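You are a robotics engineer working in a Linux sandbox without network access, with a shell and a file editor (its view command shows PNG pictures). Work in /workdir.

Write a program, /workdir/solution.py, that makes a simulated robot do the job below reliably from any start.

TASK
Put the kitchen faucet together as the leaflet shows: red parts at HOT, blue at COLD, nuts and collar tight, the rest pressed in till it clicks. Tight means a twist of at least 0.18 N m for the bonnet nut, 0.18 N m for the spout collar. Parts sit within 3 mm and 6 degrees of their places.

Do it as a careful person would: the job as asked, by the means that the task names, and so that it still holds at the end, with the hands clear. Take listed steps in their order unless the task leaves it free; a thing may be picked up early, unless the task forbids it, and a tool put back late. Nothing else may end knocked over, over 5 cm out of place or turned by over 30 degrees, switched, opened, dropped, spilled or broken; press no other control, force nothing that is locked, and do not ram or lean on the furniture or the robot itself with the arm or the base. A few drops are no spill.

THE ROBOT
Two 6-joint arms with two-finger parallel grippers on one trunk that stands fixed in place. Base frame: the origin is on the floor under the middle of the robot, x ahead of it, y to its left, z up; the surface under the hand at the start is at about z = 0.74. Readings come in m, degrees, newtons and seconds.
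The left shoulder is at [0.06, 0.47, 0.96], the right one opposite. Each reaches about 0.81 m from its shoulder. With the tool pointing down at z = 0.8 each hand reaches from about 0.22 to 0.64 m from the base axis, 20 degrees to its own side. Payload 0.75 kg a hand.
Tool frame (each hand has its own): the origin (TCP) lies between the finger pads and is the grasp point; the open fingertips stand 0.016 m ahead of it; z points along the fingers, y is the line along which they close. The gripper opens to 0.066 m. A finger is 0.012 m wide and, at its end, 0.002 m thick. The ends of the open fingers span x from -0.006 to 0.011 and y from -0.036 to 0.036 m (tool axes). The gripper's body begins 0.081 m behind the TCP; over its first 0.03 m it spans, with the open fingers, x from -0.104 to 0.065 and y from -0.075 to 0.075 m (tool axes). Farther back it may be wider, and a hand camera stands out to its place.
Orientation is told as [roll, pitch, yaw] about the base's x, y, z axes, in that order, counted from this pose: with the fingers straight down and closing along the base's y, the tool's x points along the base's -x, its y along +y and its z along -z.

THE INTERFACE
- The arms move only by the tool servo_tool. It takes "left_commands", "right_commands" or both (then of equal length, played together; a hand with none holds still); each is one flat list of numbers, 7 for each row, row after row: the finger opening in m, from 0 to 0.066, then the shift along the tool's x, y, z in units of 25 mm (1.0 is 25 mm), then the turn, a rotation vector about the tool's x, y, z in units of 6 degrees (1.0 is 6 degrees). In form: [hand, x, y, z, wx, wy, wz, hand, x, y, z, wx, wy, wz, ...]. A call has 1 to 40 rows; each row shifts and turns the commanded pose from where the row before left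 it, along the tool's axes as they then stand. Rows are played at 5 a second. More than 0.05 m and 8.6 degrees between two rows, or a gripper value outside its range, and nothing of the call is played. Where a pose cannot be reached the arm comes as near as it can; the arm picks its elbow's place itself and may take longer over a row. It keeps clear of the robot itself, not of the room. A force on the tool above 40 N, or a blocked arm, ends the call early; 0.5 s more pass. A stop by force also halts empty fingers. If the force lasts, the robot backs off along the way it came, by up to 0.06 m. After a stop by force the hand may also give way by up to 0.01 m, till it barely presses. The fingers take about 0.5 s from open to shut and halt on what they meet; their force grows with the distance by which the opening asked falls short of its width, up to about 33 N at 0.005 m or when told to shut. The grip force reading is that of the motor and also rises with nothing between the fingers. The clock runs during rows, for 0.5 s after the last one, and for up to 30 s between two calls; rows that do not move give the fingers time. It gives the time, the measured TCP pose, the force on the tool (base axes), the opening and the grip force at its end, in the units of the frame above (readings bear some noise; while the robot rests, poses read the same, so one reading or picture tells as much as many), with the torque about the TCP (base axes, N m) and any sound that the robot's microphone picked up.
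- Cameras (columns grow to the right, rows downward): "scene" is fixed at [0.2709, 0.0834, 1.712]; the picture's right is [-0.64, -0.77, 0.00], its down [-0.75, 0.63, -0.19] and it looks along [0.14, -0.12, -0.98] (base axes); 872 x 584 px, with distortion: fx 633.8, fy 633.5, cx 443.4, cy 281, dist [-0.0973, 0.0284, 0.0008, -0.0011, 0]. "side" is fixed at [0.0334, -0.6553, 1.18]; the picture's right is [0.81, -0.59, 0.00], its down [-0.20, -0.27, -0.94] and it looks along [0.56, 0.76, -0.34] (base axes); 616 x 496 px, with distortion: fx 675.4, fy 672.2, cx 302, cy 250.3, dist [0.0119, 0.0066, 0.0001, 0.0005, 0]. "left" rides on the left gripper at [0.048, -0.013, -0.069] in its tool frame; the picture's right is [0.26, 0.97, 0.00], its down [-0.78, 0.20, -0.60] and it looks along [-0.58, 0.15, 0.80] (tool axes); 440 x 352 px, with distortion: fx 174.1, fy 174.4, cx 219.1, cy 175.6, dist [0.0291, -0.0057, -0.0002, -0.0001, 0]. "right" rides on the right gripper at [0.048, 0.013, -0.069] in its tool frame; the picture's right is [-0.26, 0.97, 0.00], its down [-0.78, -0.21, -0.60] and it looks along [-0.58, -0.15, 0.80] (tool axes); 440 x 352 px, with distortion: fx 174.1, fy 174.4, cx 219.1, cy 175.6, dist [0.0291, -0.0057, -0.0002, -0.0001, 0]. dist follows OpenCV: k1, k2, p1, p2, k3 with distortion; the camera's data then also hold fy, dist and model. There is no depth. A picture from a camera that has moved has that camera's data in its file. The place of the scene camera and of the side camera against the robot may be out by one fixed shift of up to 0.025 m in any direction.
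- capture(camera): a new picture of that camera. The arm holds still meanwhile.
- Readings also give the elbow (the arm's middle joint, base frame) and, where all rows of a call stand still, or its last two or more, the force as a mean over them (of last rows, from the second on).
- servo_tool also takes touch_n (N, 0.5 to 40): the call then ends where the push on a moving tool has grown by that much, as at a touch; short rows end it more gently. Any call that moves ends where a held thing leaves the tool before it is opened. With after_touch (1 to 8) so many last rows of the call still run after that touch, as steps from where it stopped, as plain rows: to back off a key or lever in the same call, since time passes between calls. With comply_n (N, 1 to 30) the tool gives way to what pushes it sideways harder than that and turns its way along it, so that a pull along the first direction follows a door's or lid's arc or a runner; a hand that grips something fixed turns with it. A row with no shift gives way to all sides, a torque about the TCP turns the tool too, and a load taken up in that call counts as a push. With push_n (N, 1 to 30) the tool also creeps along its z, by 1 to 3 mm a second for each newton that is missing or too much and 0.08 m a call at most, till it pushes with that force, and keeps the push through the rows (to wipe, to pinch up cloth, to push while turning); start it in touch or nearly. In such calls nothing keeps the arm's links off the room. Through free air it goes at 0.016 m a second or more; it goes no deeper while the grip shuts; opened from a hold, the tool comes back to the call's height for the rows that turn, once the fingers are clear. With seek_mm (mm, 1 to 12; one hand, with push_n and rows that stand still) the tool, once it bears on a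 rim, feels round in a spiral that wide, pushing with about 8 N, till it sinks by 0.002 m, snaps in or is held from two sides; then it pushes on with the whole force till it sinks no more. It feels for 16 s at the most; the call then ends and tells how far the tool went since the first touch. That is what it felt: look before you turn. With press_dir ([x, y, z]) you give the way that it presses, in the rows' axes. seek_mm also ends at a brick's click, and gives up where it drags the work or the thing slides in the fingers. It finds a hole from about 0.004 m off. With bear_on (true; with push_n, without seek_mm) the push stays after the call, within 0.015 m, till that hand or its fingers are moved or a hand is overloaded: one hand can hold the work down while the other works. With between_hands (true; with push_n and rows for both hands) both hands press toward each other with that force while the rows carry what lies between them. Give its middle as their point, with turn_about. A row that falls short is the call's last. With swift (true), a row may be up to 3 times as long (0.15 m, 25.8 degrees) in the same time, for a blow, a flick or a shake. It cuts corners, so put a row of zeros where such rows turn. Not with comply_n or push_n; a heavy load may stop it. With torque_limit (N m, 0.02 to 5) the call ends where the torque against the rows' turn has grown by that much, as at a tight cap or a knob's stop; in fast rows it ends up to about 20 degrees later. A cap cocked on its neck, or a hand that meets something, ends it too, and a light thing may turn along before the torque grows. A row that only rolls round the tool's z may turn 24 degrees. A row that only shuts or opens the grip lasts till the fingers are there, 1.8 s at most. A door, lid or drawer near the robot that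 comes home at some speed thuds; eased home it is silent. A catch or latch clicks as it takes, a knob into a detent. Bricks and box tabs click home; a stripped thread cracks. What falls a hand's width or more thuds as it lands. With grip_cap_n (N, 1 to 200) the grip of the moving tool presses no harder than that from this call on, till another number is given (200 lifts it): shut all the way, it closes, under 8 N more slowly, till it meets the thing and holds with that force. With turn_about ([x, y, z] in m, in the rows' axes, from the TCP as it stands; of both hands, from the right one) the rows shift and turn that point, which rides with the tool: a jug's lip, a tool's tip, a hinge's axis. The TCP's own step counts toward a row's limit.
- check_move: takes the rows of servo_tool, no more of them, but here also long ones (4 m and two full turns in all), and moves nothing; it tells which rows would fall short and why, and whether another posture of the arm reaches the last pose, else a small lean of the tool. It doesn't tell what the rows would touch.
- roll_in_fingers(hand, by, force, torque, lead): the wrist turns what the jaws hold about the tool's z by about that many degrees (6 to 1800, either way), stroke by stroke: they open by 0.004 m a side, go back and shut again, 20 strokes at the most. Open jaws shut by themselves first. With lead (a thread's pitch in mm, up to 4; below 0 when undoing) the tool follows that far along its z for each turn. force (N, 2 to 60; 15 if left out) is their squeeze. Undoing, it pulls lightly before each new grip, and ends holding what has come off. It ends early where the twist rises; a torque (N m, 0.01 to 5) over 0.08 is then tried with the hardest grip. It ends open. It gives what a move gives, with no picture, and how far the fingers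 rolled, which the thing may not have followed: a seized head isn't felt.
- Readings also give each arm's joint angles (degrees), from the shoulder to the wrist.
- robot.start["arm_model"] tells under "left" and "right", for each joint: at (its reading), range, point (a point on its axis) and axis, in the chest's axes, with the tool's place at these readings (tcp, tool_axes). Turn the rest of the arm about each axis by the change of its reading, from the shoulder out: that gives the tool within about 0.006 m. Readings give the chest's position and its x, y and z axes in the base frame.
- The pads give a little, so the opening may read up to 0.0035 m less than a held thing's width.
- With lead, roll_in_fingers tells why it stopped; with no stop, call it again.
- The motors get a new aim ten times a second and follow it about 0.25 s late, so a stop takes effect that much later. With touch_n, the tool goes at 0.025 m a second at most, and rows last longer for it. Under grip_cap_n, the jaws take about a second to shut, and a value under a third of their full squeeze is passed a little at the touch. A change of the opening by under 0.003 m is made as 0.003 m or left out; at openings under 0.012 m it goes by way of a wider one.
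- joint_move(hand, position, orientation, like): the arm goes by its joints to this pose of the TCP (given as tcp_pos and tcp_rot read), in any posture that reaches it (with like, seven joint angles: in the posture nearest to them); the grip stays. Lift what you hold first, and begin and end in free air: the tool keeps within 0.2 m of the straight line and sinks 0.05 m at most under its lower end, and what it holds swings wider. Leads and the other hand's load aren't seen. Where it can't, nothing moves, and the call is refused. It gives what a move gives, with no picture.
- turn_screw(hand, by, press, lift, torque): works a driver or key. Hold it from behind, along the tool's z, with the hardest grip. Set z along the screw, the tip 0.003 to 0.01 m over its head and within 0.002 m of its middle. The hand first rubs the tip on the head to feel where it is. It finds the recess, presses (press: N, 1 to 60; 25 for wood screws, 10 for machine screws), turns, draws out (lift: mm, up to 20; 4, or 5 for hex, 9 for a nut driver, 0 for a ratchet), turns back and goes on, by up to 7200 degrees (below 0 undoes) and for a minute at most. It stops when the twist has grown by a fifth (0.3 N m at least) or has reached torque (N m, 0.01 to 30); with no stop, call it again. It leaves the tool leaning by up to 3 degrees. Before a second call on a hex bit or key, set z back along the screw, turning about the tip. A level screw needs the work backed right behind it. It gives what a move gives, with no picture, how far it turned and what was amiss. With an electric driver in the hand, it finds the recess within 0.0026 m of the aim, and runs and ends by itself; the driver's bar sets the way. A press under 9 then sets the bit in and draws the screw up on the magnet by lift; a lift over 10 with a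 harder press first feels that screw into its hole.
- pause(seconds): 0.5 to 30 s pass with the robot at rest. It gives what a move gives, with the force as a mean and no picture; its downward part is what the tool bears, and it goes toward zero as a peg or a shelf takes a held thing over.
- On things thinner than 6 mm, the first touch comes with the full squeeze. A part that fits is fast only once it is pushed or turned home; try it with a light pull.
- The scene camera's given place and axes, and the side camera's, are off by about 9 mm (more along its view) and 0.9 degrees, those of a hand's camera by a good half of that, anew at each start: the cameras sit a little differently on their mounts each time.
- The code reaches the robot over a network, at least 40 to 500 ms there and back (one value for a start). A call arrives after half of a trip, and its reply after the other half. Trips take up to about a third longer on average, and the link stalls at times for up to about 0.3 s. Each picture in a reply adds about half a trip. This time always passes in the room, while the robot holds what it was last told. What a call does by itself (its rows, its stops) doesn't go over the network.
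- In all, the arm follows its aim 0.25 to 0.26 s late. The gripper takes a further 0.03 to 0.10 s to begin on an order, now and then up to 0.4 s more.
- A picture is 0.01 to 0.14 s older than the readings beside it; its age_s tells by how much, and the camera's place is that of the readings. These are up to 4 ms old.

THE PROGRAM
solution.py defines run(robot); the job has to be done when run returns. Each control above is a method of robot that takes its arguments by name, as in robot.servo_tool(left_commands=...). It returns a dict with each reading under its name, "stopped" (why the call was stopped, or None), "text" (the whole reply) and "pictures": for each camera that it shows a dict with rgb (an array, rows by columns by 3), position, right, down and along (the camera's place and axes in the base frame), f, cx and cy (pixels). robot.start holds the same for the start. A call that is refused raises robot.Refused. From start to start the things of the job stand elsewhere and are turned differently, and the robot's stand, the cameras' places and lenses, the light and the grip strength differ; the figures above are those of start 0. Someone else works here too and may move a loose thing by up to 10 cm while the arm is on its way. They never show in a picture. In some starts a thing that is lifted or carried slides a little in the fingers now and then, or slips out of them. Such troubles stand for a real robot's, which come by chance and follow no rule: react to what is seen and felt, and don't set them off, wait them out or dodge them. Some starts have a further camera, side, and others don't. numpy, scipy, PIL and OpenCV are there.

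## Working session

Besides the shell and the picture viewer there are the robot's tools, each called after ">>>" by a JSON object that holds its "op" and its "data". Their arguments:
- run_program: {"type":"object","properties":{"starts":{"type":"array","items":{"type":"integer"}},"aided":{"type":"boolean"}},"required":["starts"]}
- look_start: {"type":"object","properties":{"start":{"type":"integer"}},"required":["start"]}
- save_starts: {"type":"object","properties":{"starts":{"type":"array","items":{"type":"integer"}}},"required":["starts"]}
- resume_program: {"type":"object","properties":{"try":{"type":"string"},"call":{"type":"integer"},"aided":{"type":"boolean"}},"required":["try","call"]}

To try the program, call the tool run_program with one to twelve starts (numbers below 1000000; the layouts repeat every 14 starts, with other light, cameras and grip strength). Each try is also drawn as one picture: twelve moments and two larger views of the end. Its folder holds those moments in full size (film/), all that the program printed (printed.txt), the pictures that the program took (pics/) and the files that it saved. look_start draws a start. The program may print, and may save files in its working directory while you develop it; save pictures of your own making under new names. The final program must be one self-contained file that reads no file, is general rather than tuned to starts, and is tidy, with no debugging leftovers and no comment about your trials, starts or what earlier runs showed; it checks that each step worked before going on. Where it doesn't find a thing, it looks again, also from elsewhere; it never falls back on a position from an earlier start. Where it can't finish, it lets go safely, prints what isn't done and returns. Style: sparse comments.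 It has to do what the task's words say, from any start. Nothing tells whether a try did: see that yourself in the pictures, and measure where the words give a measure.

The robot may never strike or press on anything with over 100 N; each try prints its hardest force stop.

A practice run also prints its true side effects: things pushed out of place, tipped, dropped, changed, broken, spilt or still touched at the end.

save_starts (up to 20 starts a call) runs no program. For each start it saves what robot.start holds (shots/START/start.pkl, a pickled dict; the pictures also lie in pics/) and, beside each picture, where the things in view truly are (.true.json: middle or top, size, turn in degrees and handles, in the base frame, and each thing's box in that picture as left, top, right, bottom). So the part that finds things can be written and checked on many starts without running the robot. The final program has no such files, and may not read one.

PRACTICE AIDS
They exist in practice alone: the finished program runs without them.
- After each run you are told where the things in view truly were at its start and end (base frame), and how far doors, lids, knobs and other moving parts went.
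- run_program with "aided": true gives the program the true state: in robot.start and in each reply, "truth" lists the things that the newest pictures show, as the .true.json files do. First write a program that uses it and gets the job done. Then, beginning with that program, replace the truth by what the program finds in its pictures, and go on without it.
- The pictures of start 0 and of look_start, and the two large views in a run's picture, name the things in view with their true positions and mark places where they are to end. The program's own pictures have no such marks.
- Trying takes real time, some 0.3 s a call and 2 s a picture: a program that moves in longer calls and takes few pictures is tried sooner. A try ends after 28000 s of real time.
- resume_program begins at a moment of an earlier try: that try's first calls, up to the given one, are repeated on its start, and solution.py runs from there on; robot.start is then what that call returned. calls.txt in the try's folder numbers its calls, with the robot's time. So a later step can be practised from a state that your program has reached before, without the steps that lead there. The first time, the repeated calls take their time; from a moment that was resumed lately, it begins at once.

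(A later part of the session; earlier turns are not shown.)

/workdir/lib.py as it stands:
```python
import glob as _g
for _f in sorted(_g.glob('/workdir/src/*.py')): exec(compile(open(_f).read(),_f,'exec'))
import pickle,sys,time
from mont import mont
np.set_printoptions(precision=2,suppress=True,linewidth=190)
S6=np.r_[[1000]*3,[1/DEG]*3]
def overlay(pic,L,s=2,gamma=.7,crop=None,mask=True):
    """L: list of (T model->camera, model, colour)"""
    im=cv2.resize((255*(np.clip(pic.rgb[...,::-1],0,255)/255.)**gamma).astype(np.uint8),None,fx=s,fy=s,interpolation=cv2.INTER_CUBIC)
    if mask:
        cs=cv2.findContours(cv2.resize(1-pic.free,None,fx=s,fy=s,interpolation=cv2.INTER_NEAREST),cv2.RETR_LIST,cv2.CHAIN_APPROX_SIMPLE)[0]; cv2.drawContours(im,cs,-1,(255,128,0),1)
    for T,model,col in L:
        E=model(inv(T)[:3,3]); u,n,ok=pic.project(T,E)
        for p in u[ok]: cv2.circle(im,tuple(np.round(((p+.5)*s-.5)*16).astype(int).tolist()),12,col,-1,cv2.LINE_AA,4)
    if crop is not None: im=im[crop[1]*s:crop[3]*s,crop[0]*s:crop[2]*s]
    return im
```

```bash
cd /workdir && cat src/e_room.py src/c_models.py
```

```text
# ---------------------------------------------------------------- the work area

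class Thing:
    def __init__(self, shape, T):
        self.shape, self.T, self.seated, self.fitted = shape, T, False, False

    @property
    def p(self):
        return self.T[:3, 3]

    @property
    def yaw(self):
        return np.arctan2(self.T[1, 0] - self.T[0, 1], self.T[0, 0] + self.T[1, 1])

    def on(self, port):
        return norm((self.p - port)[:2]) < .008 and self.p[2] > SLAB


class Room:
    """What stands where, in the faucet's frame."""

    def __init__(self):
        self.things = []

    def faucet(self, eye):
        """The edges of the faucet as far as it's built."""
        fitted = [(t.shape, t.T, apply(inv(t.T), eye)) for t in self.things if t.fitted and t.shape is not SPOUT]
        edges = joined([faucet_body(eye)] + [placed(T, shape(near)) for shape, T, near in fitted])
        seen = np.ones(len(edges[0]), bool)
        for shape, T, near in fitted:
            seen &= ~shape.hides(apply(inv(T), edges[0]), near)
        return [e[seen] for e in edges]

    def top(self, port):
        """The height of what's built on a port."""
        return max([PORT_TOP] + [t.p[2] + t.shape.height for t in self.things if t.fitted and t.on(port)])

    def gaps(self, P, skip=()):
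        """The distance of each point from the furniture, the faucet and the things, but for the table."""
        leaflet = np.c_[.11 + .4 * (P[:, 2] - TABLE) - P[:, 0], abs(P[:, 1] - .07) - .26, P[:, 2] - 1.02]
        gaps = [outside(leaflet), outside(SHELF - P[:, :2]), box_distance(P, (-.0643, -.159, 0), (.0643, .159, SLAB)),
                box_distance(P, (-.031, -.135, 0), (.031, .135, DECK))]
        gaps = np.min(gaps + [cylinder_distance(P - centre, outer, 0, PORT_TOP) for centre, outer, _ in PORTS], 0)
        for thing in self.things:
            near = abs(P - thing.p).max(1) < (.3 if thing.shape.period > np.pi else .11)
            if thing not in skip and near.any():
                gaps[near] = np.minimum(gaps[near], thing.shape.distance(apply(inv(thing.T), P[near])))
        return gaps

    def strain(self, arm, poses, body, skip=(), bound=np.inf):
        """How awkward and how cramped the worst of some poses of a hand is. From the bound on it counts as endless."""
        worst, q = 0., None
        for T in poses:
            q = arm.inverse(T, q) if T[2, 2] < -.4 else None
            if q is None or not arm.allows(q, 1):
                return np.inf
            strain = norm([max(0, 66 * DEG - q[2]) / (15 * DEG), q[3] / (60 * DEG), q[5] / (100 * DEG), np.arccos(-T[2, 2]) / (40 * DEG)]) ** 2
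            strain += 4 * sum(norm(untwist(inv(T) @ bad) / np.repeat([.04, 12 * DEG], 3)) < 1 for bad in arm.failures)
            if strain < bound:
                P = arm.outline(q, body)
                behind = np.minimum(norm(P - T[:3, 3], axis=1), .15)
                gap = (np.minimum(self.gaps(P + 4 * MM * UP, skip), P[:, 2] + 5 * MM - TABLE) - .03 * behind).min()
                strain += (max(0, .012 - gap) / .004) ** 2 if gap > -.002 else np.inf
            if strain >= bound:
                return np.inf
            worst = max(worst, strain)
        return worst

    def easiest(self, arm, thing, options):
        """The least strain, and its choice, among pairs of a choice and the poses that a hand takes for it round a thing."""
        facing = lambda option: -option[1][0][:3, 0] @ heading(arm.azimuth(option[1][0][:3, 3]))
        best, body = (np.inf, None), gripper_points(RECIPES[thing.shape].opening)
        for choice, poses in sorted((o for o in options if facing(o) > -.2), key=facing, reverse=True):
            best = min(best, (self.strain(arm, poses, body, [thing], best[0]), choice), key=lambda b: b[0])
        return best

    def clearings(self, thing, side):
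        """Free places on the table between the arms, some way apart, the best first. Side is a y to tend to."""
        spots = grid((-.22, -.14, TABLE), (-.1, .14, TABLE), .015)[::2]
        free = np.min([self.gaps(spots + z * UP, [thing]) for z in (.01, .03)], 0)
        merit = np.minimum(free, .06) - norm(spots[:, :2] - [-.17, side / 2], axis=1) / 8
        return [T[:3, 3] for T in peaks(np.array([pose(p) for p in spots]), merit, 6, .04)]

    def haunts(self, shape):
        """Where a shape may stand, the likeliest first: an area and the height of its foot."""
        if shape in HOLES:
            board, hole = HOLES[shape][0], np.array(HOLES[shape][1]) * MM
            for middle in [apply(t.T, hole)[:2] for t in self.things if t.shape is board]:
                yield (middle - .03, middle + .03), TABLE + hole[2]
            yield ZONES[SPOUT_BOARD] if shape is SPOUT else BENCH, TABLE + hole[2]
        if shape in ZONES:
            yield ZONES[shape], TABLE
        if shape is not SPOUT:
            yield BENCH, TABLE

    def take_stock(self, pics):
        """Finds the things on the table anew in pictures."""
        self.things = [t for t in self.things if t.p[2] > SLAB]
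        for shape, count in STOCK:
            yaws = {0: [0], np.pi / 2: np.arange(6) * 15 * DEG, 2 * np.pi: span(36 * DEG, 6 * DEG)}[shape.period]
            missing = lambda: sum(t.shape is shape for t in self.things) < count
            for area, z in self.haunts(shape):
                fits = [fit_upright([pic for pic in pics if norm(pic.T[:3, 3] - T[:3, 3]) < .45], shape, T)
                        for T in (scan(pics, shape, *area, z, yaws, count + 4) if missing() else [])]
                for fit in sorted(fits, key=lambda f: -f.quality * f.support / (f.support + 20)):
                    if missing() and fit.quality > .38 and not self.taken(shape, fit.T):
                        self.things.append(Thing(shape, fit.T))

    def taken(self, shape, T, skip=None):
        """Tells whether another part stands in that place."""
        return isinstance(shape, Part) and any(t is not skip and isinstance(t.shape, Part) and norm((t.p - T[:3, 3])[:2]) < .02 for t in self.things)


def fit_upright(pics, shape, T):
    return Fit([(pic, pic.T) for pic in pics], shape, T, spread([3, 3, .3], [1 if shape is SPOUT else .3] * 2 + [8 if shape.period else .01]))


class Roadmap:
    """Finds a way between two postures of an arm that keeps clear of everything."""

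    LEVERS = np.array([.6, .55, .45, .22, .22, .12])

    def __init__(self, room, arm, end, opening, other):
        self.room, self.arm, self.other, self.nodes = room, arm, inv(other.tool), [arm.q, end]
        self.body = gripper_points(opening)
        if arm.thing:
            self.body = np.r_[self.body, apply(arm.held, arm.thing.shape.points)]
        self.ends = [(P, self.gaps(P)) for P in (arm.outline(q, self.body) for q in self.nodes)]
        self.edges = {}

    def gaps(self, P):
        hand = box_distance(apply(self.other, P), GRIPPER_BODY.min(0), [*GRIPPER_BODY.max(0)[:2], .016])
        return np.minimum(np.minimum(self.room.gaps(P, [self.arm.thing]), hand), P[:, 2] - TABLE)

    def toll(self, postures):
        """The price of being near things in each posture. What is near at an end needs only draw away."""
        P = np.array([self.arm.outline(q, self.body) for q in postures])
        gaps = self.gaps(P.reshape(-1, 3)).reshape(P.shape[:2])
        enough = np.minimum(*(gap - MM + .2 * norm(P - Q, axis=2) for Q, gap in self.ends))
        lack = lambda margin: np.maximum(np.minimum(enough, margin) - gaps, 0).max(1)
        return np.where(lack(.006) > 0, np.inf, (lack(.03) / .008) ** 2)

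    def price(self, a, b):
        length = norm((b - a) * self.LEVERS)
        for n in (3, int(length / .012) + 1):
            postures = a + (np.arange(n)[:, None] + .5) / n * (b - a)
            tolls = self.toll(postures)
            if tolls.max() == np.inf or not all(map(self.arm.allows, postures[n // 6::n // 3 + 1])):
                return np.inf
        return .03 + length * (1 + tolls.mean()) + .05 * tolls.max()

    def grow(self, count, random):
        """Adds postures round and between the ends, mostly over and in front of them."""
        a, b = (self.arm.forward(q)[0][:3, 3] for q in self.nodes[:2])
        for _ in range(count):
            shares = np.clip(random.uniform(-.7, 1.7) + random.normal(0, 1, 3) * random.integers(2), 0, 1)
            q, far = self.nodes[0] + shares.mean() * (self.nodes[1] - self.nodes[0]), random.uniform(.02, .15)
            shift = random.normal([-.4, .2 * self.arm.sign, .5], .6) * far
            turn = random.normal(0, 1, 3) * [1.2, 1.2, 3] * far * random.integers(2)
            q = self.arm.inverse(pose(a + shares * (b - a) + shift, expm(turn) @ self.arm.forward(q)[0][:3, :3]), q)
            if q is not None and self.arm.allows(q, .5) and self.toll([q])[0] < 6:
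                self.nodes.append(q)

    def cheapest(self, among, caution, patience):
        """The cheapest chain among some nodes. An edge is only priced once a promising chain uses it."""
        nodes, best = np.array(self.nodes)[among], (np.inf, [])
        lengths, tolls = norm((nodes[:, None] - nodes) * self.LEVERS, axis=2), self.toll(nodes)
        prices = .03 + lengths * (1 + caution * lengths + (tolls[:, None] + tolls) / 2)
        for _ in range(patience):
            totals, before = dijkstra(prices, indices=0, return_predecessors=True)
            if totals[1] >= best[0]:
                break
            chain = [1]
            while chain[0]:
                chain.insert(0, before[chain[0]])
            for i, j in zip(chain, chain[1:]):
                if (among[i], among[j]) not in self.edges:
                    self.edges[among[i], among[j]] = self.price(nodes[i], nodes[j])
                prices[i, j] = self.edges[among[i], among[j]]
                if prices[i, j] == np.inf:
                    break
            best = min(best, (prices[chain[:-1], chain[1:]].sum(), [among[i] for i in chain]))
        return best

    def find(self):
        """Joint angles along the way, closer together where it's tight."""
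        random, length = np.random.default_rng(len(self.arm.sightings)), norm((self.nodes[1] - self.nodes[0]) * self.LEVERS)
        best = self.cheapest([0, 1], 0, 1)
        for count, fair in ((80, 1.3), (120, 2.5), (250, np.inf)):
            if best[0] >= fair * (length + .05):
                self.grow(count, random)
                chain = self.cheapest(list(range(len(self.nodes))), 6, count)[1]
                best = min(best, self.cheapest([0, 1, *chain[1:-1]], 0, 30))
        legs = [(self.nodes[i], self.nodes[j]) for i, j in zip(best[1], best[1][1:])]
        paces = [.035 / np.sqrt(1 + min(self.toll(np.linspace(a, b, 7)).max(), 8)) for a, b in legs]
        return [q for (a, b), pace in zip(legs, paces) for q in self.arm.swing(a, b, pace)[0]]


# ---------------------------------------------------------------- shapes

TABLE, SLAB, DECK, PORT_TOP = .74, .7908, .8098, .835
BENCH, SHELF = ((-.27, -.35), (.12, .34)), np.array([.03, .36])
HOT, MIDDLE, COLD = (np.array([0, y, 0.]) for y in (.1016, 0, -.1016))
PORTS = [(HOT, 13.95 * MM, 10.13 * MM), (MIDDLE, 15.45 * MM, 12.2 * MM), (COLD, 13.95 * MM, 10.13 * MM)]


def rectangle(x0, x1, y0, y1, z):
    corners = np.array([(x0, y0, z), (x1, y0, z), (x1, y1, z), (x0, y1, z)])
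    for a, b in zip(corners, np.roll(corners, 1, 0)):
        yield a, b, (a + b) / 2 - corners.mean(0)


def faucet_body(eye):
    pieces = []
    for a, b, out in rectangle(-.0643, .0643, -.159, .159, SLAB):
        drop = .02 * UP * ((eye - a) @ out > 0)
        pieces.append(segment(a - drop, b - drop, out / 20 - drop, GREY, 5 * MM))
    for s, kind in ((1, RED), (-1, BLUE)):
        pieces += [segment(*side, kind, 2.5 * MM) for side in rectangle(-.05875, -.03673, s * .0766, s * .1266, SLAB)]
    for centre, outer, bore in PORTS:
        top = centre + PORT_TOP * UP
        rim = ring(top, outer, BRASS)
        rim[3][rim[2] @ (eye - top) > outer] = ANY
        pieces += [rim, ring(top, bore, ANY)] + flanks(centre, outer, DECK + .003, PORT_TOP - .002, eye, BRASS)
    edges = joined(pieces)
    hidden = behind_box(edges[0], eye, (-.031, -.135, SLAB), (.031, .135, DECK + MM))
    for centre, outer, _ in PORTS:
        hidden |= behind_cylinder(edges[0], eye, centre, outer - .4 * MM, SLAB, PORT_TOP - .4 * MM)
    return [e[~hidden] for e in edges]


def finger_section(width, side, back):
    """Corners of a finger's cross-section, so many mm behind its tip."""
    front, rear = 8.33 + .2 * back, -1.5 - .359 * back
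    inner, outer = (side * (width / 2 / MM + y) for y in (.101 * back, 1.71 + .448 * back))
    return np.c_[[front, front, rear, rear], [inner, outer, outer, inner], np.full(4, 15.8 - back)] * MM


def fingers(width):
    def model(eye):
        pieces = []
        for side in (1, -1):
            tip, near, far = (finger_section(width, side, back) for back in (0, 22, 45))
            faces = side * np.cross(near - tip, np.roll(tip, -1, 0) - tip)
            faces /= norm(faces, axis=1)[:, None]
            seen = ((eye - tip) * faces).sum(1) > 0
            for i in range(4):
                if seen[i] != seen[i - 1]:
                    pieces.append(segment(tip[i], (near if i in (1, 2) else far)[i], faces[i] + faces[i - 1], DARK, 1.5 * MM))
                if seen[i]:
                    pieces.append(segment(tip[i], tip[(i + 1) % 4], UP, DARK))
        return joined(pieces)
    return model


def gripper_hulls(width):
    for side in (1, -1):
        yield np.r_[finger_section(width, side, 0), finger_section(width, side, 72)]
        yield np.array([(x, side * (width / 2 + y), z) for x in (-.03, .021)
                        for y, z in ((.008, -.036), (.026, -.036), (.036, -.05), (.036, -.075), (.01, -.075))])
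    yield np.array(list(itertools.product((-.1, .0), (-.075, .075), (-.069, -.072))))


def grid(low, high, step):
    return np.array(list(itertools.product(*(np.linspace(a, b, int((b - a) / step) + 2) for a, b in zip(low, high)))))


GRIPPER_BODY = np.concatenate([grid(*box) for box in (
    ((-30, -76, -105), (26, 76, -80), 14), ((-116, -26, -137), (-60, 26, -96), 14), ((-60, -16, -135), (-30, 16, -105), 17),
    ((26, -27, -92), (66, 27, -62), 14), ((-35, -35, -230), (35, 35, -105), 24))]) * MM


def gripper_points(width):
    blades = [finger_section(width, side, back) for side in (1, -1) for back in (0, 4, 9, 15, 22, 30, 40, 50)]
    knuckle = grid((-.03, width / 2 + .008, -.075), (.021, width / 2 + .032, -.042), .018)
    return np.concatenate([GRIPPER_BODY, knuckle, knuckle * [1, -1, 1], *blades, *((b + np.roll(b, 1, 0)) / 2 for b in blades)])


def outside(excess):
    """Signed distance from a box, given how far a point exceeds it along each axis."""
    return norm(np.maximum(excess, 0), axis=-1) + np.minimum(excess.max(-1), 0)


def box_distance(P, low, high):
    return outside(np.maximum(np.array(low) - P, P - high))


def cylinder_distance(P, r, z0, z1):
    return outside(np.c_[norm(P[:, :2], axis=1) - r, np.maximum(z0 - P[:, 2], P[:, 2] - z1)])


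NEAR, ROUND, FAR = 1, 0, -1


class Part:
    """A round part, in mm from its foot: solids (radius, from, to), rims (radius, height, kind, side)
    and walls (radius, from, to, kind)."""

    period = 0.

    def __init__(self, name, solids, rims, walls=()):
        self.name, self.solids = name, np.array(solids) * MM
        self.rims = [(r * MM, z * MM, kind, side) for r, z, kind, side in rims]
        self.walls = [(r * MM, z0 * MM, z1 * MM, kind) for r, z0, z1, kind in walls]
        self.radius, _, self.height = self.solids.max(0)
        self.points = np.concatenate(self.hulls())

    def pieces(self, eye):
        for r, z, kind, side in self.rims:
            rim = ring(z * UP, r, kind, 16 + 2 * int(r / MM))
            yield [e[side * (rim[2] @ eye - r) >= 0] for e in rim]
        for r, z0, z1, kind in self.walls:
            yield from flanks(np.zeros(3), r, z0, z1, eye, kind)

    def hides(self, P, eye):
        return np.any([behind_cylinder(P, eye, np.zeros(3), r - .5 * MM, z0, z1 - 1.5 * MM) for r, z0, z1 in self.solids], 0)

    def hulls(self):
        return [np.r_[ring(z0 * UP, r, 0, 12)[0], ring(z1 * UP, r, 0, 12)[0]] for r, z0, z1 in self.solids]

    def distance(self, P):
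        return np.min([cylinder_distance(P, *solid) for solid in self.solids], 0)

    def __call__(self, eye):
        edges = joined(self.pieces(eye))
        seen = ~self.hides(edges[0], eye)
        return [e[seen] for e in edges]


class Handle(Part):
    period = np.pi / 2
    balls = [23.7 * MM * heading(a) + 22 * MM * UP for a in np.arange(4) * np.pi / 2]

    def pieces(self, eye):
        yield from super().pieces(eye)
        for ball in self.balls:
            out = ball * [1, 1, 0] / norm(ball[:2])
            across = np.cross(out, eye - ball) / norm(np.cross(out, eye - ball))
            for side in (across, -across):
                yield segment(ball - .012 * out + .0028 * side, ball - .005 * out + .0028 * side, side, GREY, 1.5 * MM)
            along = np.cross(eye - ball, across) / norm(eye - ball)
            a = np.radians(np.arange(-120, 121, 24))[:, None]
            rim = np.cos(a) * along + np.sin(a) * across
            yield ball + .0048 * rim, np.cos(a) * across - np.sin(a) * along, rim, np.full(len(a), GREY)

    def hulls(self):
        cube = np.array(list(itertools.product((-.005, .005), repeat=3)))
        return super().hulls() + [np.r_[ball + cube, ball * [0, 0, 1] + cube] for ball in self.balls]

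    def distance(self, P):
        return np.minimum(super().distance(P), cylinder_distance(P, .029, .017, .027))


class Spout(Part):
    """The gooseneck, with its outlet toward -x."""

    period, tube, bend, shoulder, outlet = 2 * np.pi, 8.9 * MM, .055, .153, np.array([-.11, 0, 0])

    def __init__(self, name, lowest):
        a = np.linspace(0, np.pi, 50)[:, None]
        rise = np.arange(lowest, self.shoulder, .003)[:, None]
        self.line = np.r_[rise * UP, self.bend * (np.cos(a) - 1) * [1, 0, 0] + (self.shoulder + self.bend * np.sin(a)) * UP,
                          self.outlet + np.arange(.15, .14, -.003)[:, None] * UP]
        super().__init__(name, [(8.9, 0, 217)], [])

    def pieces(self, eye):
        along = np.gradient(self.line, axis=0)
        along /= norm(along, axis=1)[:, None]
        toward = eye - self.line
        toward -= along * (toward * along).sum(1)[:, None]
        far = norm(toward, axis=1)[:, None]
        k = np.minimum(self.tube / far, .9)
        for side in (1, -1):
            out = (side * np.cross(along, toward) * np.sqrt(1 - k * k) + k * toward) / far
            yield self.line + self.tube * out, along, out, np.full(len(out), ANY)
        yield from flanks(self.outlet, .0108, .122, .138, eye, ANY)

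    def hides(self, P, eye):
        return np.zeros(len(P), bool)

    def hulls(self):
        line = np.r_[np.zeros((1, 3)), self.line[::5], [self.outlet + .13 * UP]]
        ball = np.r_[np.eye(3), -np.eye(3)] * .011
        return [np.r_[a + ball, b + ball] for a, b in zip(line, line[1:])]

    def distance(self, P):
        x, z = P[:, 0] + self.bend, P[:, 2] - self.shoulder
        legs = np.minimum(np.hypot(x - self.bend, np.maximum(-P[:, 2], 0)), np.hypot(x + self.bend, np.maximum(.128 - P[:, 2], 0)))
        return np.hypot(np.where(z > 0, np.hypot(x, z) - self.bend, legs), P[:, 1]) - .011


class Board:
    """A wooden block that parts come in."""

    period = 2 * np.pi

    def __init__(self, name, low, high):
        self.name, self.low, self.high = name, np.array(low) * MM, np.array(high) * MM

    def distance(self, P):
        return box_distance(P, self.low, self.high)

    def __call__(self, eye):
        return joined(segment(*side, ANY, 5 * MM) for side in rectangle(*np.c_[self.low, self.high][:2].ravel(), self.high[2]))


def cartridge(name, colour):
    return Part(name, [(10, 0, 25), (12.45, 25, 28), (8.2, 28, 40), (3.9, 40, 56)],
                [(3.25, 56, ANY, ROUND), (8, 38.4, colour, FAR), (8.2, 28, colour, NEAR), (3.9, 40, ANY, NEAR),
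                 (12.45, 28, ANY, ROUND), (12.45, 25, ANY, NEAR)],
                [(3.9, 41, 55, ANY), (8.2, 29, 38, colour), (10, 15, 24, ANY)])


def button(name, colour):
    return Part(name, [(3.5, 0, 5), (9.3, 5, 15)], [(9, 14, colour, FAR), (9, 5, colour, NEAR)], [(9.1, 6, 13, colour)])


RED_CARTRIDGE, BLUE_CARTRIDGE = cartridge("red cartridge", RED), cartridge("blue cartridge", BLUE)
RED_BUTTON, BLUE_BUTTON = button("red button", RED), button("blue button", BLUE)
NUT = Part("bonnet nut", [(17, 16, 18.2), (18.9, 0, 16)],
           [(17, 18.2, ANY, ROUND), (8.55, 16.8, ANY, ROUND), (18.9, 1.2, BRASS, NEAR)], [(18.9, 2, 15, BRASS)])
COLLAR = Part("spout collar", [(18.5, 23, 25.1), (20.4, 0, 23)], [(18.45, 25.1, GREY, ROUND), (9.72, 23.95, ANY, ROUND)])
HANDLE = Handle("cross handle", [(14.5, 0, 6), (11, 6, 32.1)], [(11, 32.1, GREY, ROUND), (4.5, 31.3, ANY, ROUND)])
BUSHING = Part("spout bushing", [(12, 0, 20), (13.6, 20, 29)],
               [(13.5, 29, WHITE, FAR), (13.3, 29, ANY, NEAR), (9.1, 29, DARK, ROUND), (13.6, 20, ANY, NEAR)], [(13.6, 21, 28, ANY)])
SPOUT, HELD_SPOUT = Spout("spout", .05), Spout("spout", .003)
SPOUT_BOARD, CARTRIDGE_BOARD = Board("spout board", (-95, -36, 0), (95, 36, 44)), Board("cartridge board", (-102, -40, 0), (102, 40, 18))

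# How many there are of each shape, the holes in the boards that parts come in (mm), and where to look first for the others.
STOCK = [(CARTRIDGE_BOARD, 1), (SPOUT_BOARD, 1), (SPOUT, 1), (NUT, 2), (COLLAR, 1), (HANDLE, 2),
         (BUSHING, 1), (RED_CARTRIDGE, 1), (BLUE_CARTRIDGE, 1), (RED_BUTTON, 1), (BLUE_BUTTON, 1)]
HOLES = {SPOUT: (SPOUT_BOARD, (75, 18, 2)), BUSHING: (SPOUT_BOARD, (-76, -16, 24)),
         RED_CARTRIDGE: (CARTRIDGE_BOARD, (-72, 0, 4)), BLUE_CARTRIDGE: (CARTRIDGE_BOARD, (-17, 0, 4)),
         RED_BUTTON: (CARTRIDGE_BOARD, (33, 0, 13)), BLUE_BUTTON: (CARTRIDGE_BOARD, (78, 0, 13))}
ZONES = {CARTRIDGE_BOARD: ((-.2, .15), (.11, .34)), SPOUT_BOARD: ((-.14, -.33), (.11, -.14)), HANDLE: ((-.27, -.35), (-.04, .34))}
```

```bash
cd /workdir && cat src/b_vision.py devjob.py
```

```text
# ---------------------------------------------------------------- edge fitting

ANY, RED, BLUE, BRASS, GREY, DARK, WHITE = range(7)
HUES = np.array([[0, 0, 0], [1, -.7, -.3], [-.8, 0, .8], [.45, .45, -.9], [-.8, 0, .8],
                 [-.33, -.33, -.33], [.33, .33, .33]])


class Picture:
    def __init__(self, data):
        self.rgb = cv2.GaussianBlur(data["rgb"].astype(np.float32), (0, 0), .6)
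        self.f = np.array([data["f"], data.get("fy", data["f"])])
        self.centre = np.array([data["cx"], data["cy"]])
        self.dist = np.array(data.get("dist", np.zeros(5)))
        self.T = pose(data["position"], nearest_rotation([data[k] for k in ("right", "down", "along")]))
        self.free = np.ones(self.rgb.shape[:2], np.uint8)

    def slopes(self, blur):
        """Gradients of the tint and of the brightness, along the columns and the rows."""
        known = self.__dict__.setdefault("known", {})
        if blur not in known:
            image = cv2.GaussianBlur(self.rgb, (0, 0), blur)
            light = image.mean(2, keepdims=True) + 10
            known[blur] = [cv2.Sobel(np.dstack([image / light, np.log(light)]), cv2.CV_32F, *d) / 8 for d in ((1, 0), (0, 1))]
        return known[blur]

    def pixels(self, X):
        n = np.clip(X[..., :2] / np.maximum(X[..., 2:], 1e-4), -1.9, 1.9)
        x, y, k = n[..., 0], n[..., 1], self.dist
        r = x * x + y * y
        g = 1 + r * (k[0] + r * k[1])
        return np.stack([x * g + 2 * k[2] * x * y + k[3] * (r + 2 * x * x),
                         y * g + 2 * k[3] * x * y + k[2] * (r + 2 * y * y)], -1) * self.f + self.centre

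    def shows(self, X, u):
        h, w = self.free.shape
        i, j = np.round(u[..., 1]).astype(int), np.round(u[..., 0]).astype(int)
        inside = (X[..., 2] > .008) & (i > 1) & (j > 1) & (i < h - 2) & (j < w - 2)
        return inside & (self.free[np.clip(i, 0, h - 1), np.clip(j, 0, w - 1)] > 0)

    def sample(self, u, image=None):
        u = u.astype(np.float32)
        return cv2.remap(self.rgb if image is None else image, u[..., 0], u[..., 1],
                         cv2.INTER_LINEAR, borderMode=cv2.BORDER_REPLICATE)

    def cover(self, X, margin=3):
        """Marks the hull of points in the camera's frame as hidden."""
        hull = cv2.convexHull(np.round(self.pixels(X)).astype(np.int32))
        cv2.fillConvexPoly(self.free, hull, 0)
        cv2.polylines(self.free, [hull], True, 0, 2 * margin)

    def project(self, T, edges):
        """Pixels, outward normals and visibility of edge points."""
        P, tangent, outward, _ = edges
        X = apply(T, P)
        u = self.pixels(X)
        t, o = (self.pixels(apply(T, P + 1e-4 * d)) - u for d in (tangent, outward))
        n = np.c_[t[:, 1], -t[:, 0]] / (norm(t, axis=1)[:, None] + 1e-12)
        return u, n * np.where((n * o).sum(1) < 0, -1, 1)[:, None], self.shows(X, u)

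    def probe(self, u, n, kind, reach):
        """Offset along each normal to the likeliest edge, and its weight."""
        s = np.arange(-reach - 1, reach + 1.01, .5)
        side = np.c_[-n[:, 1], n[:, 0]]
        line = sum(self.sample(u[:, None] + n[:, None] * s[:, None] + a * side[:, None]) for a in (-1, 0, 1)) / 3
        light = line.mean(2)
        step = (line[:, :-2] - line[:, 2:]) / (light.mean(1)[:, None, None] + 15)
        tint = line / (light[..., None] + 10)
        along = lambda g: np.maximum(np.einsum("nsc,nc->ns", g, HUES[kind]), 0)
        e = np.where(np.isin(kind, (RED, BLUE, DARK, WHITE))[:, None], along(step), norm(step, axis=2) / 1.7)
        if reach > 2.5:
            e = np.where(((kind > ANY) & (kind < DARK))[:, None], along(tint[:, :-2] - tint[:, 2:]), e)
        peak = (e[:, 1:-1] >= e[:, :-2]) & (e[:, 1:-1] > e[:, 2:])
        score = peak * np.sqrt(e[:, 1:-1]) * np.exp(-(s[2:-2] / reach) ** 2)
        i, j = np.arange(len(u)), score.argmax(1) + 1
        a, b, c = e[i, j - 1], e[i, j], e[i, j + 1]
        offset = s[j + 1] + .5 * np.clip(.5 * (a - c) / np.minimum(a - 2 * b + c, -1e-9), -.5, .5)
        return offset, (score.max(1) > 0) * b ** 2 / (b ** 2 + .05 ** 2)


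class Fit:
    """Fits a model's edges to views, given as pairs of a picture and its camera's pose.

    T is the model's pose and cov how far it may be off, in its own frame."""

    def __init__(self, views, model, T, cov, reaches=(4, 3, 2, 1.5, 1.5)):
        x, prior = np.zeros(6), inv(cov)
        self.T, self.info, self.quality, self.support = T, np.zeros((6, 6)), 0., 0.
        for reach in reaches:
            found = [self.match(pic, inv(camera) @ T, x, model, reach) for pic, camera in views]
            found = [f for f in found if f]
            if not found:
                return
            misses = lambda x: np.concatenate([f[0](x) for f in found])
            weight = np.concatenate([f[1] for f in found])
            r, sigma, step = misses(x), max(.3, reach / 4), np.zeros(6)
            J = np.stack([(misses(x + e * 1e-5) - r) / 1e-5 for e in np.eye(6)], 1)
            for power in (1, 1, 2, 2):
                w = weight / (1 + ((r + J @ step) / sigma) ** 2) ** power / (2 * sigma) ** 2
                H = J.T @ (J * w[:, None])
                step = -solve(H + prior, J.T @ (w * r) + prior @ x)
            x = x + step
        hits = weight * (abs(misses(x)) < .8)
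        self.T, self.info, self.quality, self.support = T @ twist(x), H, hits.mean(), hits.sum()

    @property
    def score(self):
        return self.quality * self.support

    @staticmethod
    def match(pic, T, x, model, reach):
        edges = model(inv(T @ twist(x))[:3, 3])
        u, n, ok = pic.project(T @ twist(x), edges)
        if ok.sum() < 8:
            return None
        P, u, n = edges[0][ok], u[ok], n[ok]
        offset, weight = pic.probe(u, n, edges[3][ok], reach)
        target = u + n * offset[:, None]
        return lambda x: ((pic.pixels(apply(T @ twist(x), P)) - target) * n).sum(1), weight


def survey(pic, T, model, moves, blur, most):
    """Edge evidence for a model at T in the camera's frame after each of the moves."""
    edges = model(inv(T)[:3, 3])
    edges = [e[::len(e) // most + 1] for e in edges]
    n, kind = pic.project(T, edges)[1], edges[3]
    tinted = (kind > ANY) & (kind < DARK)
    mix = np.c_[HUES[kind] * tinted[:, None], np.where(kind == DARK, -.5, .5) * ~tinted]
    scores = []
    for chunk in np.array_split(T @ moves, len(moves) // 2000 + 1):
        X = (edges[0] @ chunk[:, :3, :3].transpose(0, 2, 1) + chunk[:, None, :3, 3]).astype(np.float32)
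        u = pic.pixels(X)
        gx, gy = (np.einsum("mnc,nc->mn", pic.sample(u, slope), mix) for slope in pic.slopes(blur))
        across, along = -gx * n[:, 0] - gy * n[:, 1], abs(gx * n[:, 1] - gy * n[:, 0])
        across, along = np.where(kind == ANY, abs(across) / 2, across), np.where(kind == ANY, along / 2, along / 4)
        gain = np.sqrt(np.clip(across, 0, .1)) - np.sqrt(np.minimum(along, .1)) - .01
        scores.append((gain * pic.shows(X, u)).mean(1))
    return np.concatenate(scores)


def peaks(poses, scores, count, apart):
    """The best of the poses, each some way off the others."""
    scores = scores.copy()
    for _ in range(min(count, len(scores))):
        best = poses[scores.argmax()]
        yield best
        scores[(abs(poses - best)[:, :3] / [20 * apart, 20 * apart, 20 * apart, apart]).max((1, 2)) < 1] = -np.inf


def search(views, model, T, cov, moves, tries=3, blur=1., reaches=(3, 2, 1.5, 1.5)):
    """The best fit among the most promising of the moves."""
    scores = sum(survey(pic, inv(camera) @ T, model, moves, blur, 400) for pic, camera in views)
    fits = [Fit(views, model, T @ move, cov, reaches) for move in peaks(moves, scores, tries, 3 * MM)]
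    return max(fits, key=lambda f: f.score)


def scan(pics, model, low, high, z, yaws, count):
    """Likely poses of an upright model in a rectangle, by all the pictures that show it."""
    poses, scores, tile = [], [], .064
    shifts = lattice(*[np.arange(-.03, .031, .004)] * 2, [0], [0])
    for x, y in itertools.product(*(np.arange(a + tile / 2, b + tile / 2, tile) for a, b in zip(low, high))):
        near = []
        for pic in pics:
            X = apply(inv(pic.T), shifts[::51, :3, 3] + [x, y, z])
            if (pic.shows(X, pic.pixels(X)) & (norm(X, axis=1) < .5)).any():
                near.append(pic)
        for yaw in yaws if near else []:
            T, moves = upright([x, y, z], yaw), upright([0, 0, 0], -yaw) @ shifts @ upright([0, 0, 0], yaw)
            poses.append(T @ moves)
            scores.append(sum(survey(pic, inv(pic.T) @ T, model, moves, 1.5, 48) for pic in near) / np.sqrt(len(near) + 1))
    return list(peaks(np.concatenate(poses), np.concatenate(scores), count, .02)) if poses else []


def lattice(*ranges):
    """All moves by x, y, z and yaw from four lists."""
    x, y, z, a = (g.ravel() for g in np.meshgrid(*ranges))
    moves = np.tile(np.eye(4), (len(x), 1, 1))
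    moves[:, :3, 3] = np.c_[x, y, z]
    moves[:, :2, :2] = np.c_[np.cos(a), -np.sin(a), np.sin(a), np.cos(a)].reshape(-1, 2, 2)
    return moves


def span(half, step):
    n = int(round(half / step))
    return np.arange(-n, n + 1) * step


# A model maps the eye's place to its visible edges: points, tangents, outward directions, kinds.

def segment(a, b, outward, kind, step=2 * MM):
    a, b = np.array(a, float), np.array(b, float)
    n = max(1, int(norm(b - a) / step + .437))
    P = a + (b - a) * (np.arange(n)[:, None] + .5) / n
    return P, np.tile((b - a) / norm(b - a), (n, 1)), np.tile(outward, (n, 1)), np.full(n, kind)


def ring(centre, r, kind, n=32):
    a = np.arange(n) * 2 * np.pi / n
    out = np.c_[np.cos(a), np.sin(a), 0 * a]
    return centre + r * out, np.cross(UP, out), out, np.full(n, kind)


def flanks(centre, r, z0, z1, eye, kind):
    d = eye[:2] - centre[:2]
    if norm(d) < 1.1 * r:
        return []
    outs = [heading(np.arctan2(d[1], d[0]) + s * np.arccos(r / norm(d))) for s in (1, -1)]
    return [segment(centre + r * o + z0 * UP, centre + r * o + z1 * UP, o, kind) for o in outs]


def joined(pieces):
    return [np.concatenate(x) for x in zip(*pieces)]


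def placed(T, edges):
    return apply(T, edges[0]), edges[1] @ T[:3, :3].T, edges[2] @ T[:3, :3].T, edges[3]


def behind_cylinder(P, eye, centre, r, z0, z1):
    d, q = eye - P + 1e-9, P - centre
    a, b, c = (d[:, :2] ** 2).sum(1), (q * d)[:, :2].sum(1), (q[:, :2] ** 2).sum(1) - r * r
    root = np.sqrt(np.maximum(b * b - a * c, 0))
    ends = np.sort((np.array([z0, z1]) - q[:, 2:]) / d[:, 2:])
    return np.minimum(np.minimum((root - b) / a, ends[:, 1]), 1) > np.maximum(np.maximum(-(root + b) / a, ends[:, 0]), 0)


def behind_box(P, eye, low, high):
    a, b = ((np.array(c) - P) / (eye - P + 1e-9) for c in (low, high))
    return np.minimum(np.maximum(a, b).min(1), 1) > np.maximum(np.minimum(a, b).max(1), 0)
from dev import *
import json,functools
from PIL import Image
NAMES={'red valve cartridge':RED_CARTRIDGE,'blue valve cartridge':BLUE_CARTRIDGE,'red index button':RED_BUTTON,'blue index button':BLUE_BUTTON,'bonnet nut':NUT,'spout collar':COLLAR,'cross handle':HANDLE,'spout bushing':BUSHING,'spout board':SPOUT_BOARD,'cartridge board':CARTRIDGE_BOARD,'gooseneck spout':SPOUT}
class DevStop(Exception): pass
G=dict(job=None,rb=None,B=None,pics=[],depth=0)
def true_base(arms):
    l,r=[apply(pose(a.errors[:3])@a.base,a.points[1]) for a in arms]; d=l-r
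    return upright((l+r)/2*[1,1,0],np.arctan2(d[1],d[0])-np.pi/2)@pose([-.06,0,0])
def f1(x): return '['+' '.join(f'{v:.1f}' for v in np.ravel(x))+']'
def yawof(T): return np.degrees(logm(T[:3,:3])[2])
def tiltof(T): return np.degrees(np.arccos(np.clip(T[2,2],-1,1)))
def tru(shape,p):
    rb=G['rb']; B=G['B'] if G['B'] is not None else true_base(G['job'].arms)
    c=[t for t in rb.truth or [] if NAMES.get(t['name']) is shape]
    if not c: return ''
    pos=lambda t:apply(B@upright([*t['centre'][:2],t['foot_top_z'][0]],(t['yaw']+90)*DEG),[.0565*(shape is SPOUT),0,0])
    t=min(c,key=lambda t:norm(pos(t)-p))
    return f"| true-est {f1((pos(t)-p)*1000)} yaw {t['yaw']+90:.0f} tilt {t['tilt']}"
def log(*a): rb=G['rb']; say(rb.n,f't{rb.time:.0f}',*a)
def state(a): return f"{a.side[0]} F{f1(a.force)} Mz {a.torque[2]:.2f} w {a.width*1000:.1f}"
def partstate(a):
    T=a.tool@a.held; port=min((HOT,MIDDLE,COLD),key=lambda c:norm((T[:3,3]-c)[:2]))+PORT_TOP*UP
    return f"foot{f1((T[:3,3]-port)*1000)} tilt{f1(np.degrees(T[:2,2]))}"+(f" yaw {yawof(T):.1f}" if a.thing.shape.period else '')
def hook(cls,name,after=None,before=None):
    f=getattr(cls,name)
    @functools.wraps(f)
    def g(*a,**k):
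        if G['rb'] is None: return f(*a,**k)
        c=before(*a,**k) if before else None
        r=f(*a,**k)
        if after: after(r,c,*a,**k)
        return r
    setattr(cls,name,g)
def note(pic,L):
    if G['pics']: G['pics'][-1]['L']+=L
def a_look(pic,c,a): G['pics'].append(dict(n=G['rb'].n,side=a.side,T=pic.T,eye=a.eye,w=a.width,L=[],tag='',q=a.q,held=a.held if a.thing else None)); 
hook(Arm,'look',a_look)
def a_reg(ok,T0,a,pic,model=None):
    G['pics'][-1]['T']=pic.T; G['pics'][-1]['ok']=ok; G['reg']='reg'+(f1((untwist(inv(T0)@pic.T)*S6)[:3]) if ok else '-')
hook(Arm,'register',a_reg,lambda a,pic,model=None:pic.T)
def shname(s): return next(k for k,v in SHAPES.items() if v is s)
def mark(tag,*L):
    P=G['pics'][-1]; P['tag']=tag; P['L']+=[(shname(s),T) for s,T in L]
_fu=fit_upright
def b_loc(job,a,th,wide=False): G['fits']=[]; return th.T
def a_loc(d,T0,job,a,th,wide=False):
    f=next(f for f in G['fits'] if f.T is th.T); mark('locate',(th.shape,th.T))
    log('  locate',G['reg'],f'q {f.quality:.2f} s {f.support:.0f} alt',f1([10*g.quality for g in G['fits'] if norm(g.T[:3,3]-th.p)>.004]),'d',f1((untwist(inv(T0)@th.T)*S6)[[0,1,5]]),tru(th.shape,th.p))
import lib
def fit_upright_logged(*a):
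    f=_fu(*a); G.setdefault('fits',[]).append(f); return f
lib.__dict__['fit_upright']=fit_upright_logged
hook(Job,'locate',a_loc,b_loc)
def a_insp(f,h0,job,a,w=None):
    T=a.tool@a.held
    for P in G['pics'][-1-bool(w):]: P['tag']='inspect'; P['L'].append((shname(HELD_SPOUT if a.thing.shape is SPOUT else a.thing.shape),T))
    log('  inspect'+'-SLID'*bool(norm(untwist(inv(G['g0'])@a.gripped)[:5])>1e-6),G['reg'],f'q {f.quality:.2f} s {f.support:.0f} d',f1((np.r_[apply(a.held,RECIPES[a.thing.shape].grip*UP)-apply(h0,RECIPES[a.thing.shape].grip*UP),logm(a.held[:3,:3]@h0[:3,:3].T)])*S6),f'w {a.width*1000:.1f}',partstate(a),tru(a.thing.shape,T[:3,3]))
hook(Job,'inspect',a_insp,lambda job,a,w=None:(G.__setitem__('g0',a.gripped),a.held)[1])
hook(Arm,'seek',lambda r,c,a:log('   SEEK',str(G['rb'].log[-2][-1]['stopped'])[30:70],state(a),partstate(a),a.sounds))
def a_find(path,t0,rm):
    if len(rm.nodes)>2 or not path: log('  way',rm.arm.side[0],len(path),'rows',len(rm.nodes),'nodes',len(rm.edges),'edges',f'{time.process_time()-t0:.1f}s','toll',f'{rm.toll(path).max():.1f}' if path else '-')
hook(Roadmap,'find',a_find,lambda rm:time.process_time())
_search=search
def search_logged(*a,**k):
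    G['last_fit']=f=_search(*a,**k); return f
lib.__dict__['search']=search_logged
def a_check(r,c,job,a,th,port): mark('check',(th.shape,G['last_fit'].T)); log('  CHECK',th.shape.name,G['reg'],f'rise {(r if r is not None else np.nan)*1000:.1f} q {G["last_fit"].quality:.2f} yaw {yawof(th.T):.1f}',tru(th.shape,port+UP*(PORT_TOP+RECIPES[th.shape].home)))
hook(Job,'check',a_check)
def b_pick(job,a,th,g):
    T=th.T@g; log(' pick',a.side,th.shape.name,f1(th.p*1000),f'az {np.degrees(np.arctan2(-T[1,1]*0-T[0,1],T[1,1])):.0f} lean {np.degrees(np.arccos(-T[2,2])):.0f} strain {job.room.strain(a,[T],gripper_points(RECIPES[th.shape].opening),[th]):.1f}')
hook(Job,'pick',None,b_pick)
hook(Job,'set_down',lambda r,c,job,a,s:log(' set down'),lambda job,a,s:log(' set_down',f1(s*1000)))
hook(Job,'berth',lambda r,c,*a,**k:G.__setitem__('berth',r))
hook(Job,'strokes',lambda r,c,*a:log('  strokes',r[0].side,np.degrees(r[1]).round(),np.degrees(r[2][[0,-1]]).round()))
hook(Job,'recover',None,lambda job,t:log('TROUBLE',type(t).__name__,str(t)[:200]))
def a_follow(r,c,a,path,load=None,tip=None,**k):
    if load is not None and a.thing and norm((a.tool@a.held)[:2,3]*[1,0])<.01 and abs((a.tool@a.held)[1,3])<.12: log(f'   push {norm(a.load):.0f}',state(a),partstate(a),a.reply.get('heard') or '')
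    elif load is not None and not a.thing and a.opening==0: G.setdefault('mz',[]).append(f"{a.torque[2]*100:.0f}"+(a.reply.get('heard') or '')); G['last']=state(a)
    elif G.get('mz'): log('   stroke',' '.join(G.pop('mz')),G['last'])
    elif a.reply.get('heard'): log('   heard',a.reply['heard'])
hook(Arm,'follow',a_follow)
hook(Arm,'grip',lambda r,c,a,o,**k:log('  grip',state(a),a.squeeze,a.reply.get('heard') or '') if o==0 and k.get('grip_cap_n')==200 else None)
def a_stock(r,c,room,pics):
    job=G['job']; rb=G['rb']
    log('stock',len(pics),'pics:',', '.join(f"{t.shape.name} {f1(t.p*1000)}" for t in room.things if not t.fitted))
    if G['B'] is not None and rb.truth:
        seen={(t['name'],tuple(t['centre'][:2])):t for l in rb.log[-36:] for t in l[-1].get('truth') or []}
        log('TRUTH',', '.join(f"{t['name']} {f1(apply(G['B'],t['centre'])*1000)} t{t['tilt']}" for t in seen.values() if t['name'] in NAMES))
        G['stocks']=G.get('stocks',0)+1
        if G['stocks']>2: G['stocks']=0; raise DevStop('dev: enough surveys')
    if G['B'] is None and rb.truth:
        B=true_base(job.arms); seen={(t['name'],tuple(t['centre'][:2])):t for l in rb.log[-40:] for t in l[-1].get('truth') or []}; P=[];Q=[]
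        for t in seen.values():
            sh=NAMES.get(t['name'])
            for th in room.things:
                if th.shape is sh and isinstance(sh,Part) and sh is not SPOUT and norm((apply(B,t['centre'])-th.p)[:2])<.02: P.append(t['centre'][:2]); Q.append(th.p[:2])
        P,Q=np.array(P),np.array(Q); z=lambda X:(X-X.mean(0))@[1,1j]; ang=np.angle((z(Q)*z(P).conj()).sum()); R=expm(UP*ang); G['B']=pose(np.r_[Q.mean(0),0]-R@np.r_[P.mean(0),0],R); log('B',f1(G['B'][:3,3]*1000),np.degrees(ang).round(1))
hook(Room,'take_stock',a_stock)
def save(name):
    job=G['job']; rb=G['rb']
    P(open(f'ck_{name}.pkl','wb')).dump((rb.n,[{k:v for k,v in a.__dict__.items() if k!='robot'} for a in job.arms],dict(room=job.room,done=job.done,B=G['B'],rest={k:v for k,v in job.__dict__.items() if k not in('arms','room','done','arm','faults')})))
def b_build(job,shape,port): G['stocks']=0; save(job.done); log('STEP',job.done,shape.name,f'cpu {time.process_time():.0f}')
hook(Job,'build',None,b_build)
def load(path,rb):
    arms,ex=restore(path,rb); job=Job.__new__(Job); job.__dict__.update(ex.get('rest',{})); job.arm=None; job.arms,job.room,job.done=arms,ex['room'],ex['done']; G['B']=ex['B']
    job.faults=(Trouble,getattr(rb,'Refused',Trouble)); job.__dict__.setdefault('surveys',1)
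    for a in arms: a.__dict__.setdefault('failures',[])
    return job
def final():
    rb=G['rb']
    if not rb.truth: return
    T={}
    for c in('scene','left','right'):
        for t in rb.capture(camera=c).get('truth') or []: T[t['name'],tuple(t['centre'])]=t
    rb.truth=list(T.values()); bad=[]
    for sh,port in STEPS:
        s=tru(sh,port+UP*(PORT_TOP+RECIPES[sh].home)); say('FINAL',sh.name,s)
def dump():
    pickle.dump(G['pics'],open('pics.pkl','wb')); pickle.dump([(n,name,{a:b for a,b in k.items() if not a.endswith('commands')},r) for n,name,k,r in G['rb'].log],open('log.pkl','wb'))
def driver(ck=None,upto=len(STEPS),only=None):
    def run(robot):
        rb=Proxy(robot); LOG[0]=None; G.update(rb=rb,B=None,pics=[]); t0=time.process_time()
        try:
            if ck:
                job=G['job']=load(ck,rb)
                for a in job.arms: a.read(robot.start) if a.side+'_tcp_pos' in robot.start else None
            else:
                job=G['job']=Job(rb); job.begin()
            try:
                for i in range(job.done,upto):
                    if only is None or i in only: job.build(*STEPS[i])
                    job.done+=1
                save(job.done)
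            except (Trouble,robot.Refused,DevStop) as t: log('GAVE UP',t); print('GAVE UP',t)
            job.leave(); final(); log('END done',job.done,f'cpu {time.process_time()-t0:.0f}'); print('done',job.done)
        except Exception: say(traceback.format_exc()); print(traceback.format_exc()[-500:])
        finally: dump()
    return run
def picture(run,d):
    f=d['file']; j=json.load(open(f+'.json')); j=j.get('camera',j); j['rgb']=np.array(Image.open(f+'.png').convert('RGB')); p=Picture(j); p.T=d['T']
    for h in gripper_hulls(d['w']): p.cover(apply(inv(d['eye']),h))
    return p

def pictures(run):
    import glob
    D=pickle.load(open(f'/workdir/runs/{run}/pics.pkl','rb'))
    F=sorted((f[:-5] for f in glob.glob(f'/workdir/runs/{run}/pics/*.json') if f.endswith(('left.json','right.json')) and not os.path.basename(f).startswith('000')),key=lambda f:int(os.path.basename(f).split('_')[0]))
    for d,f in zip(D,F): d['file']=f; assert f.endswith(d['side']),(d['n'],f)
    return D
```

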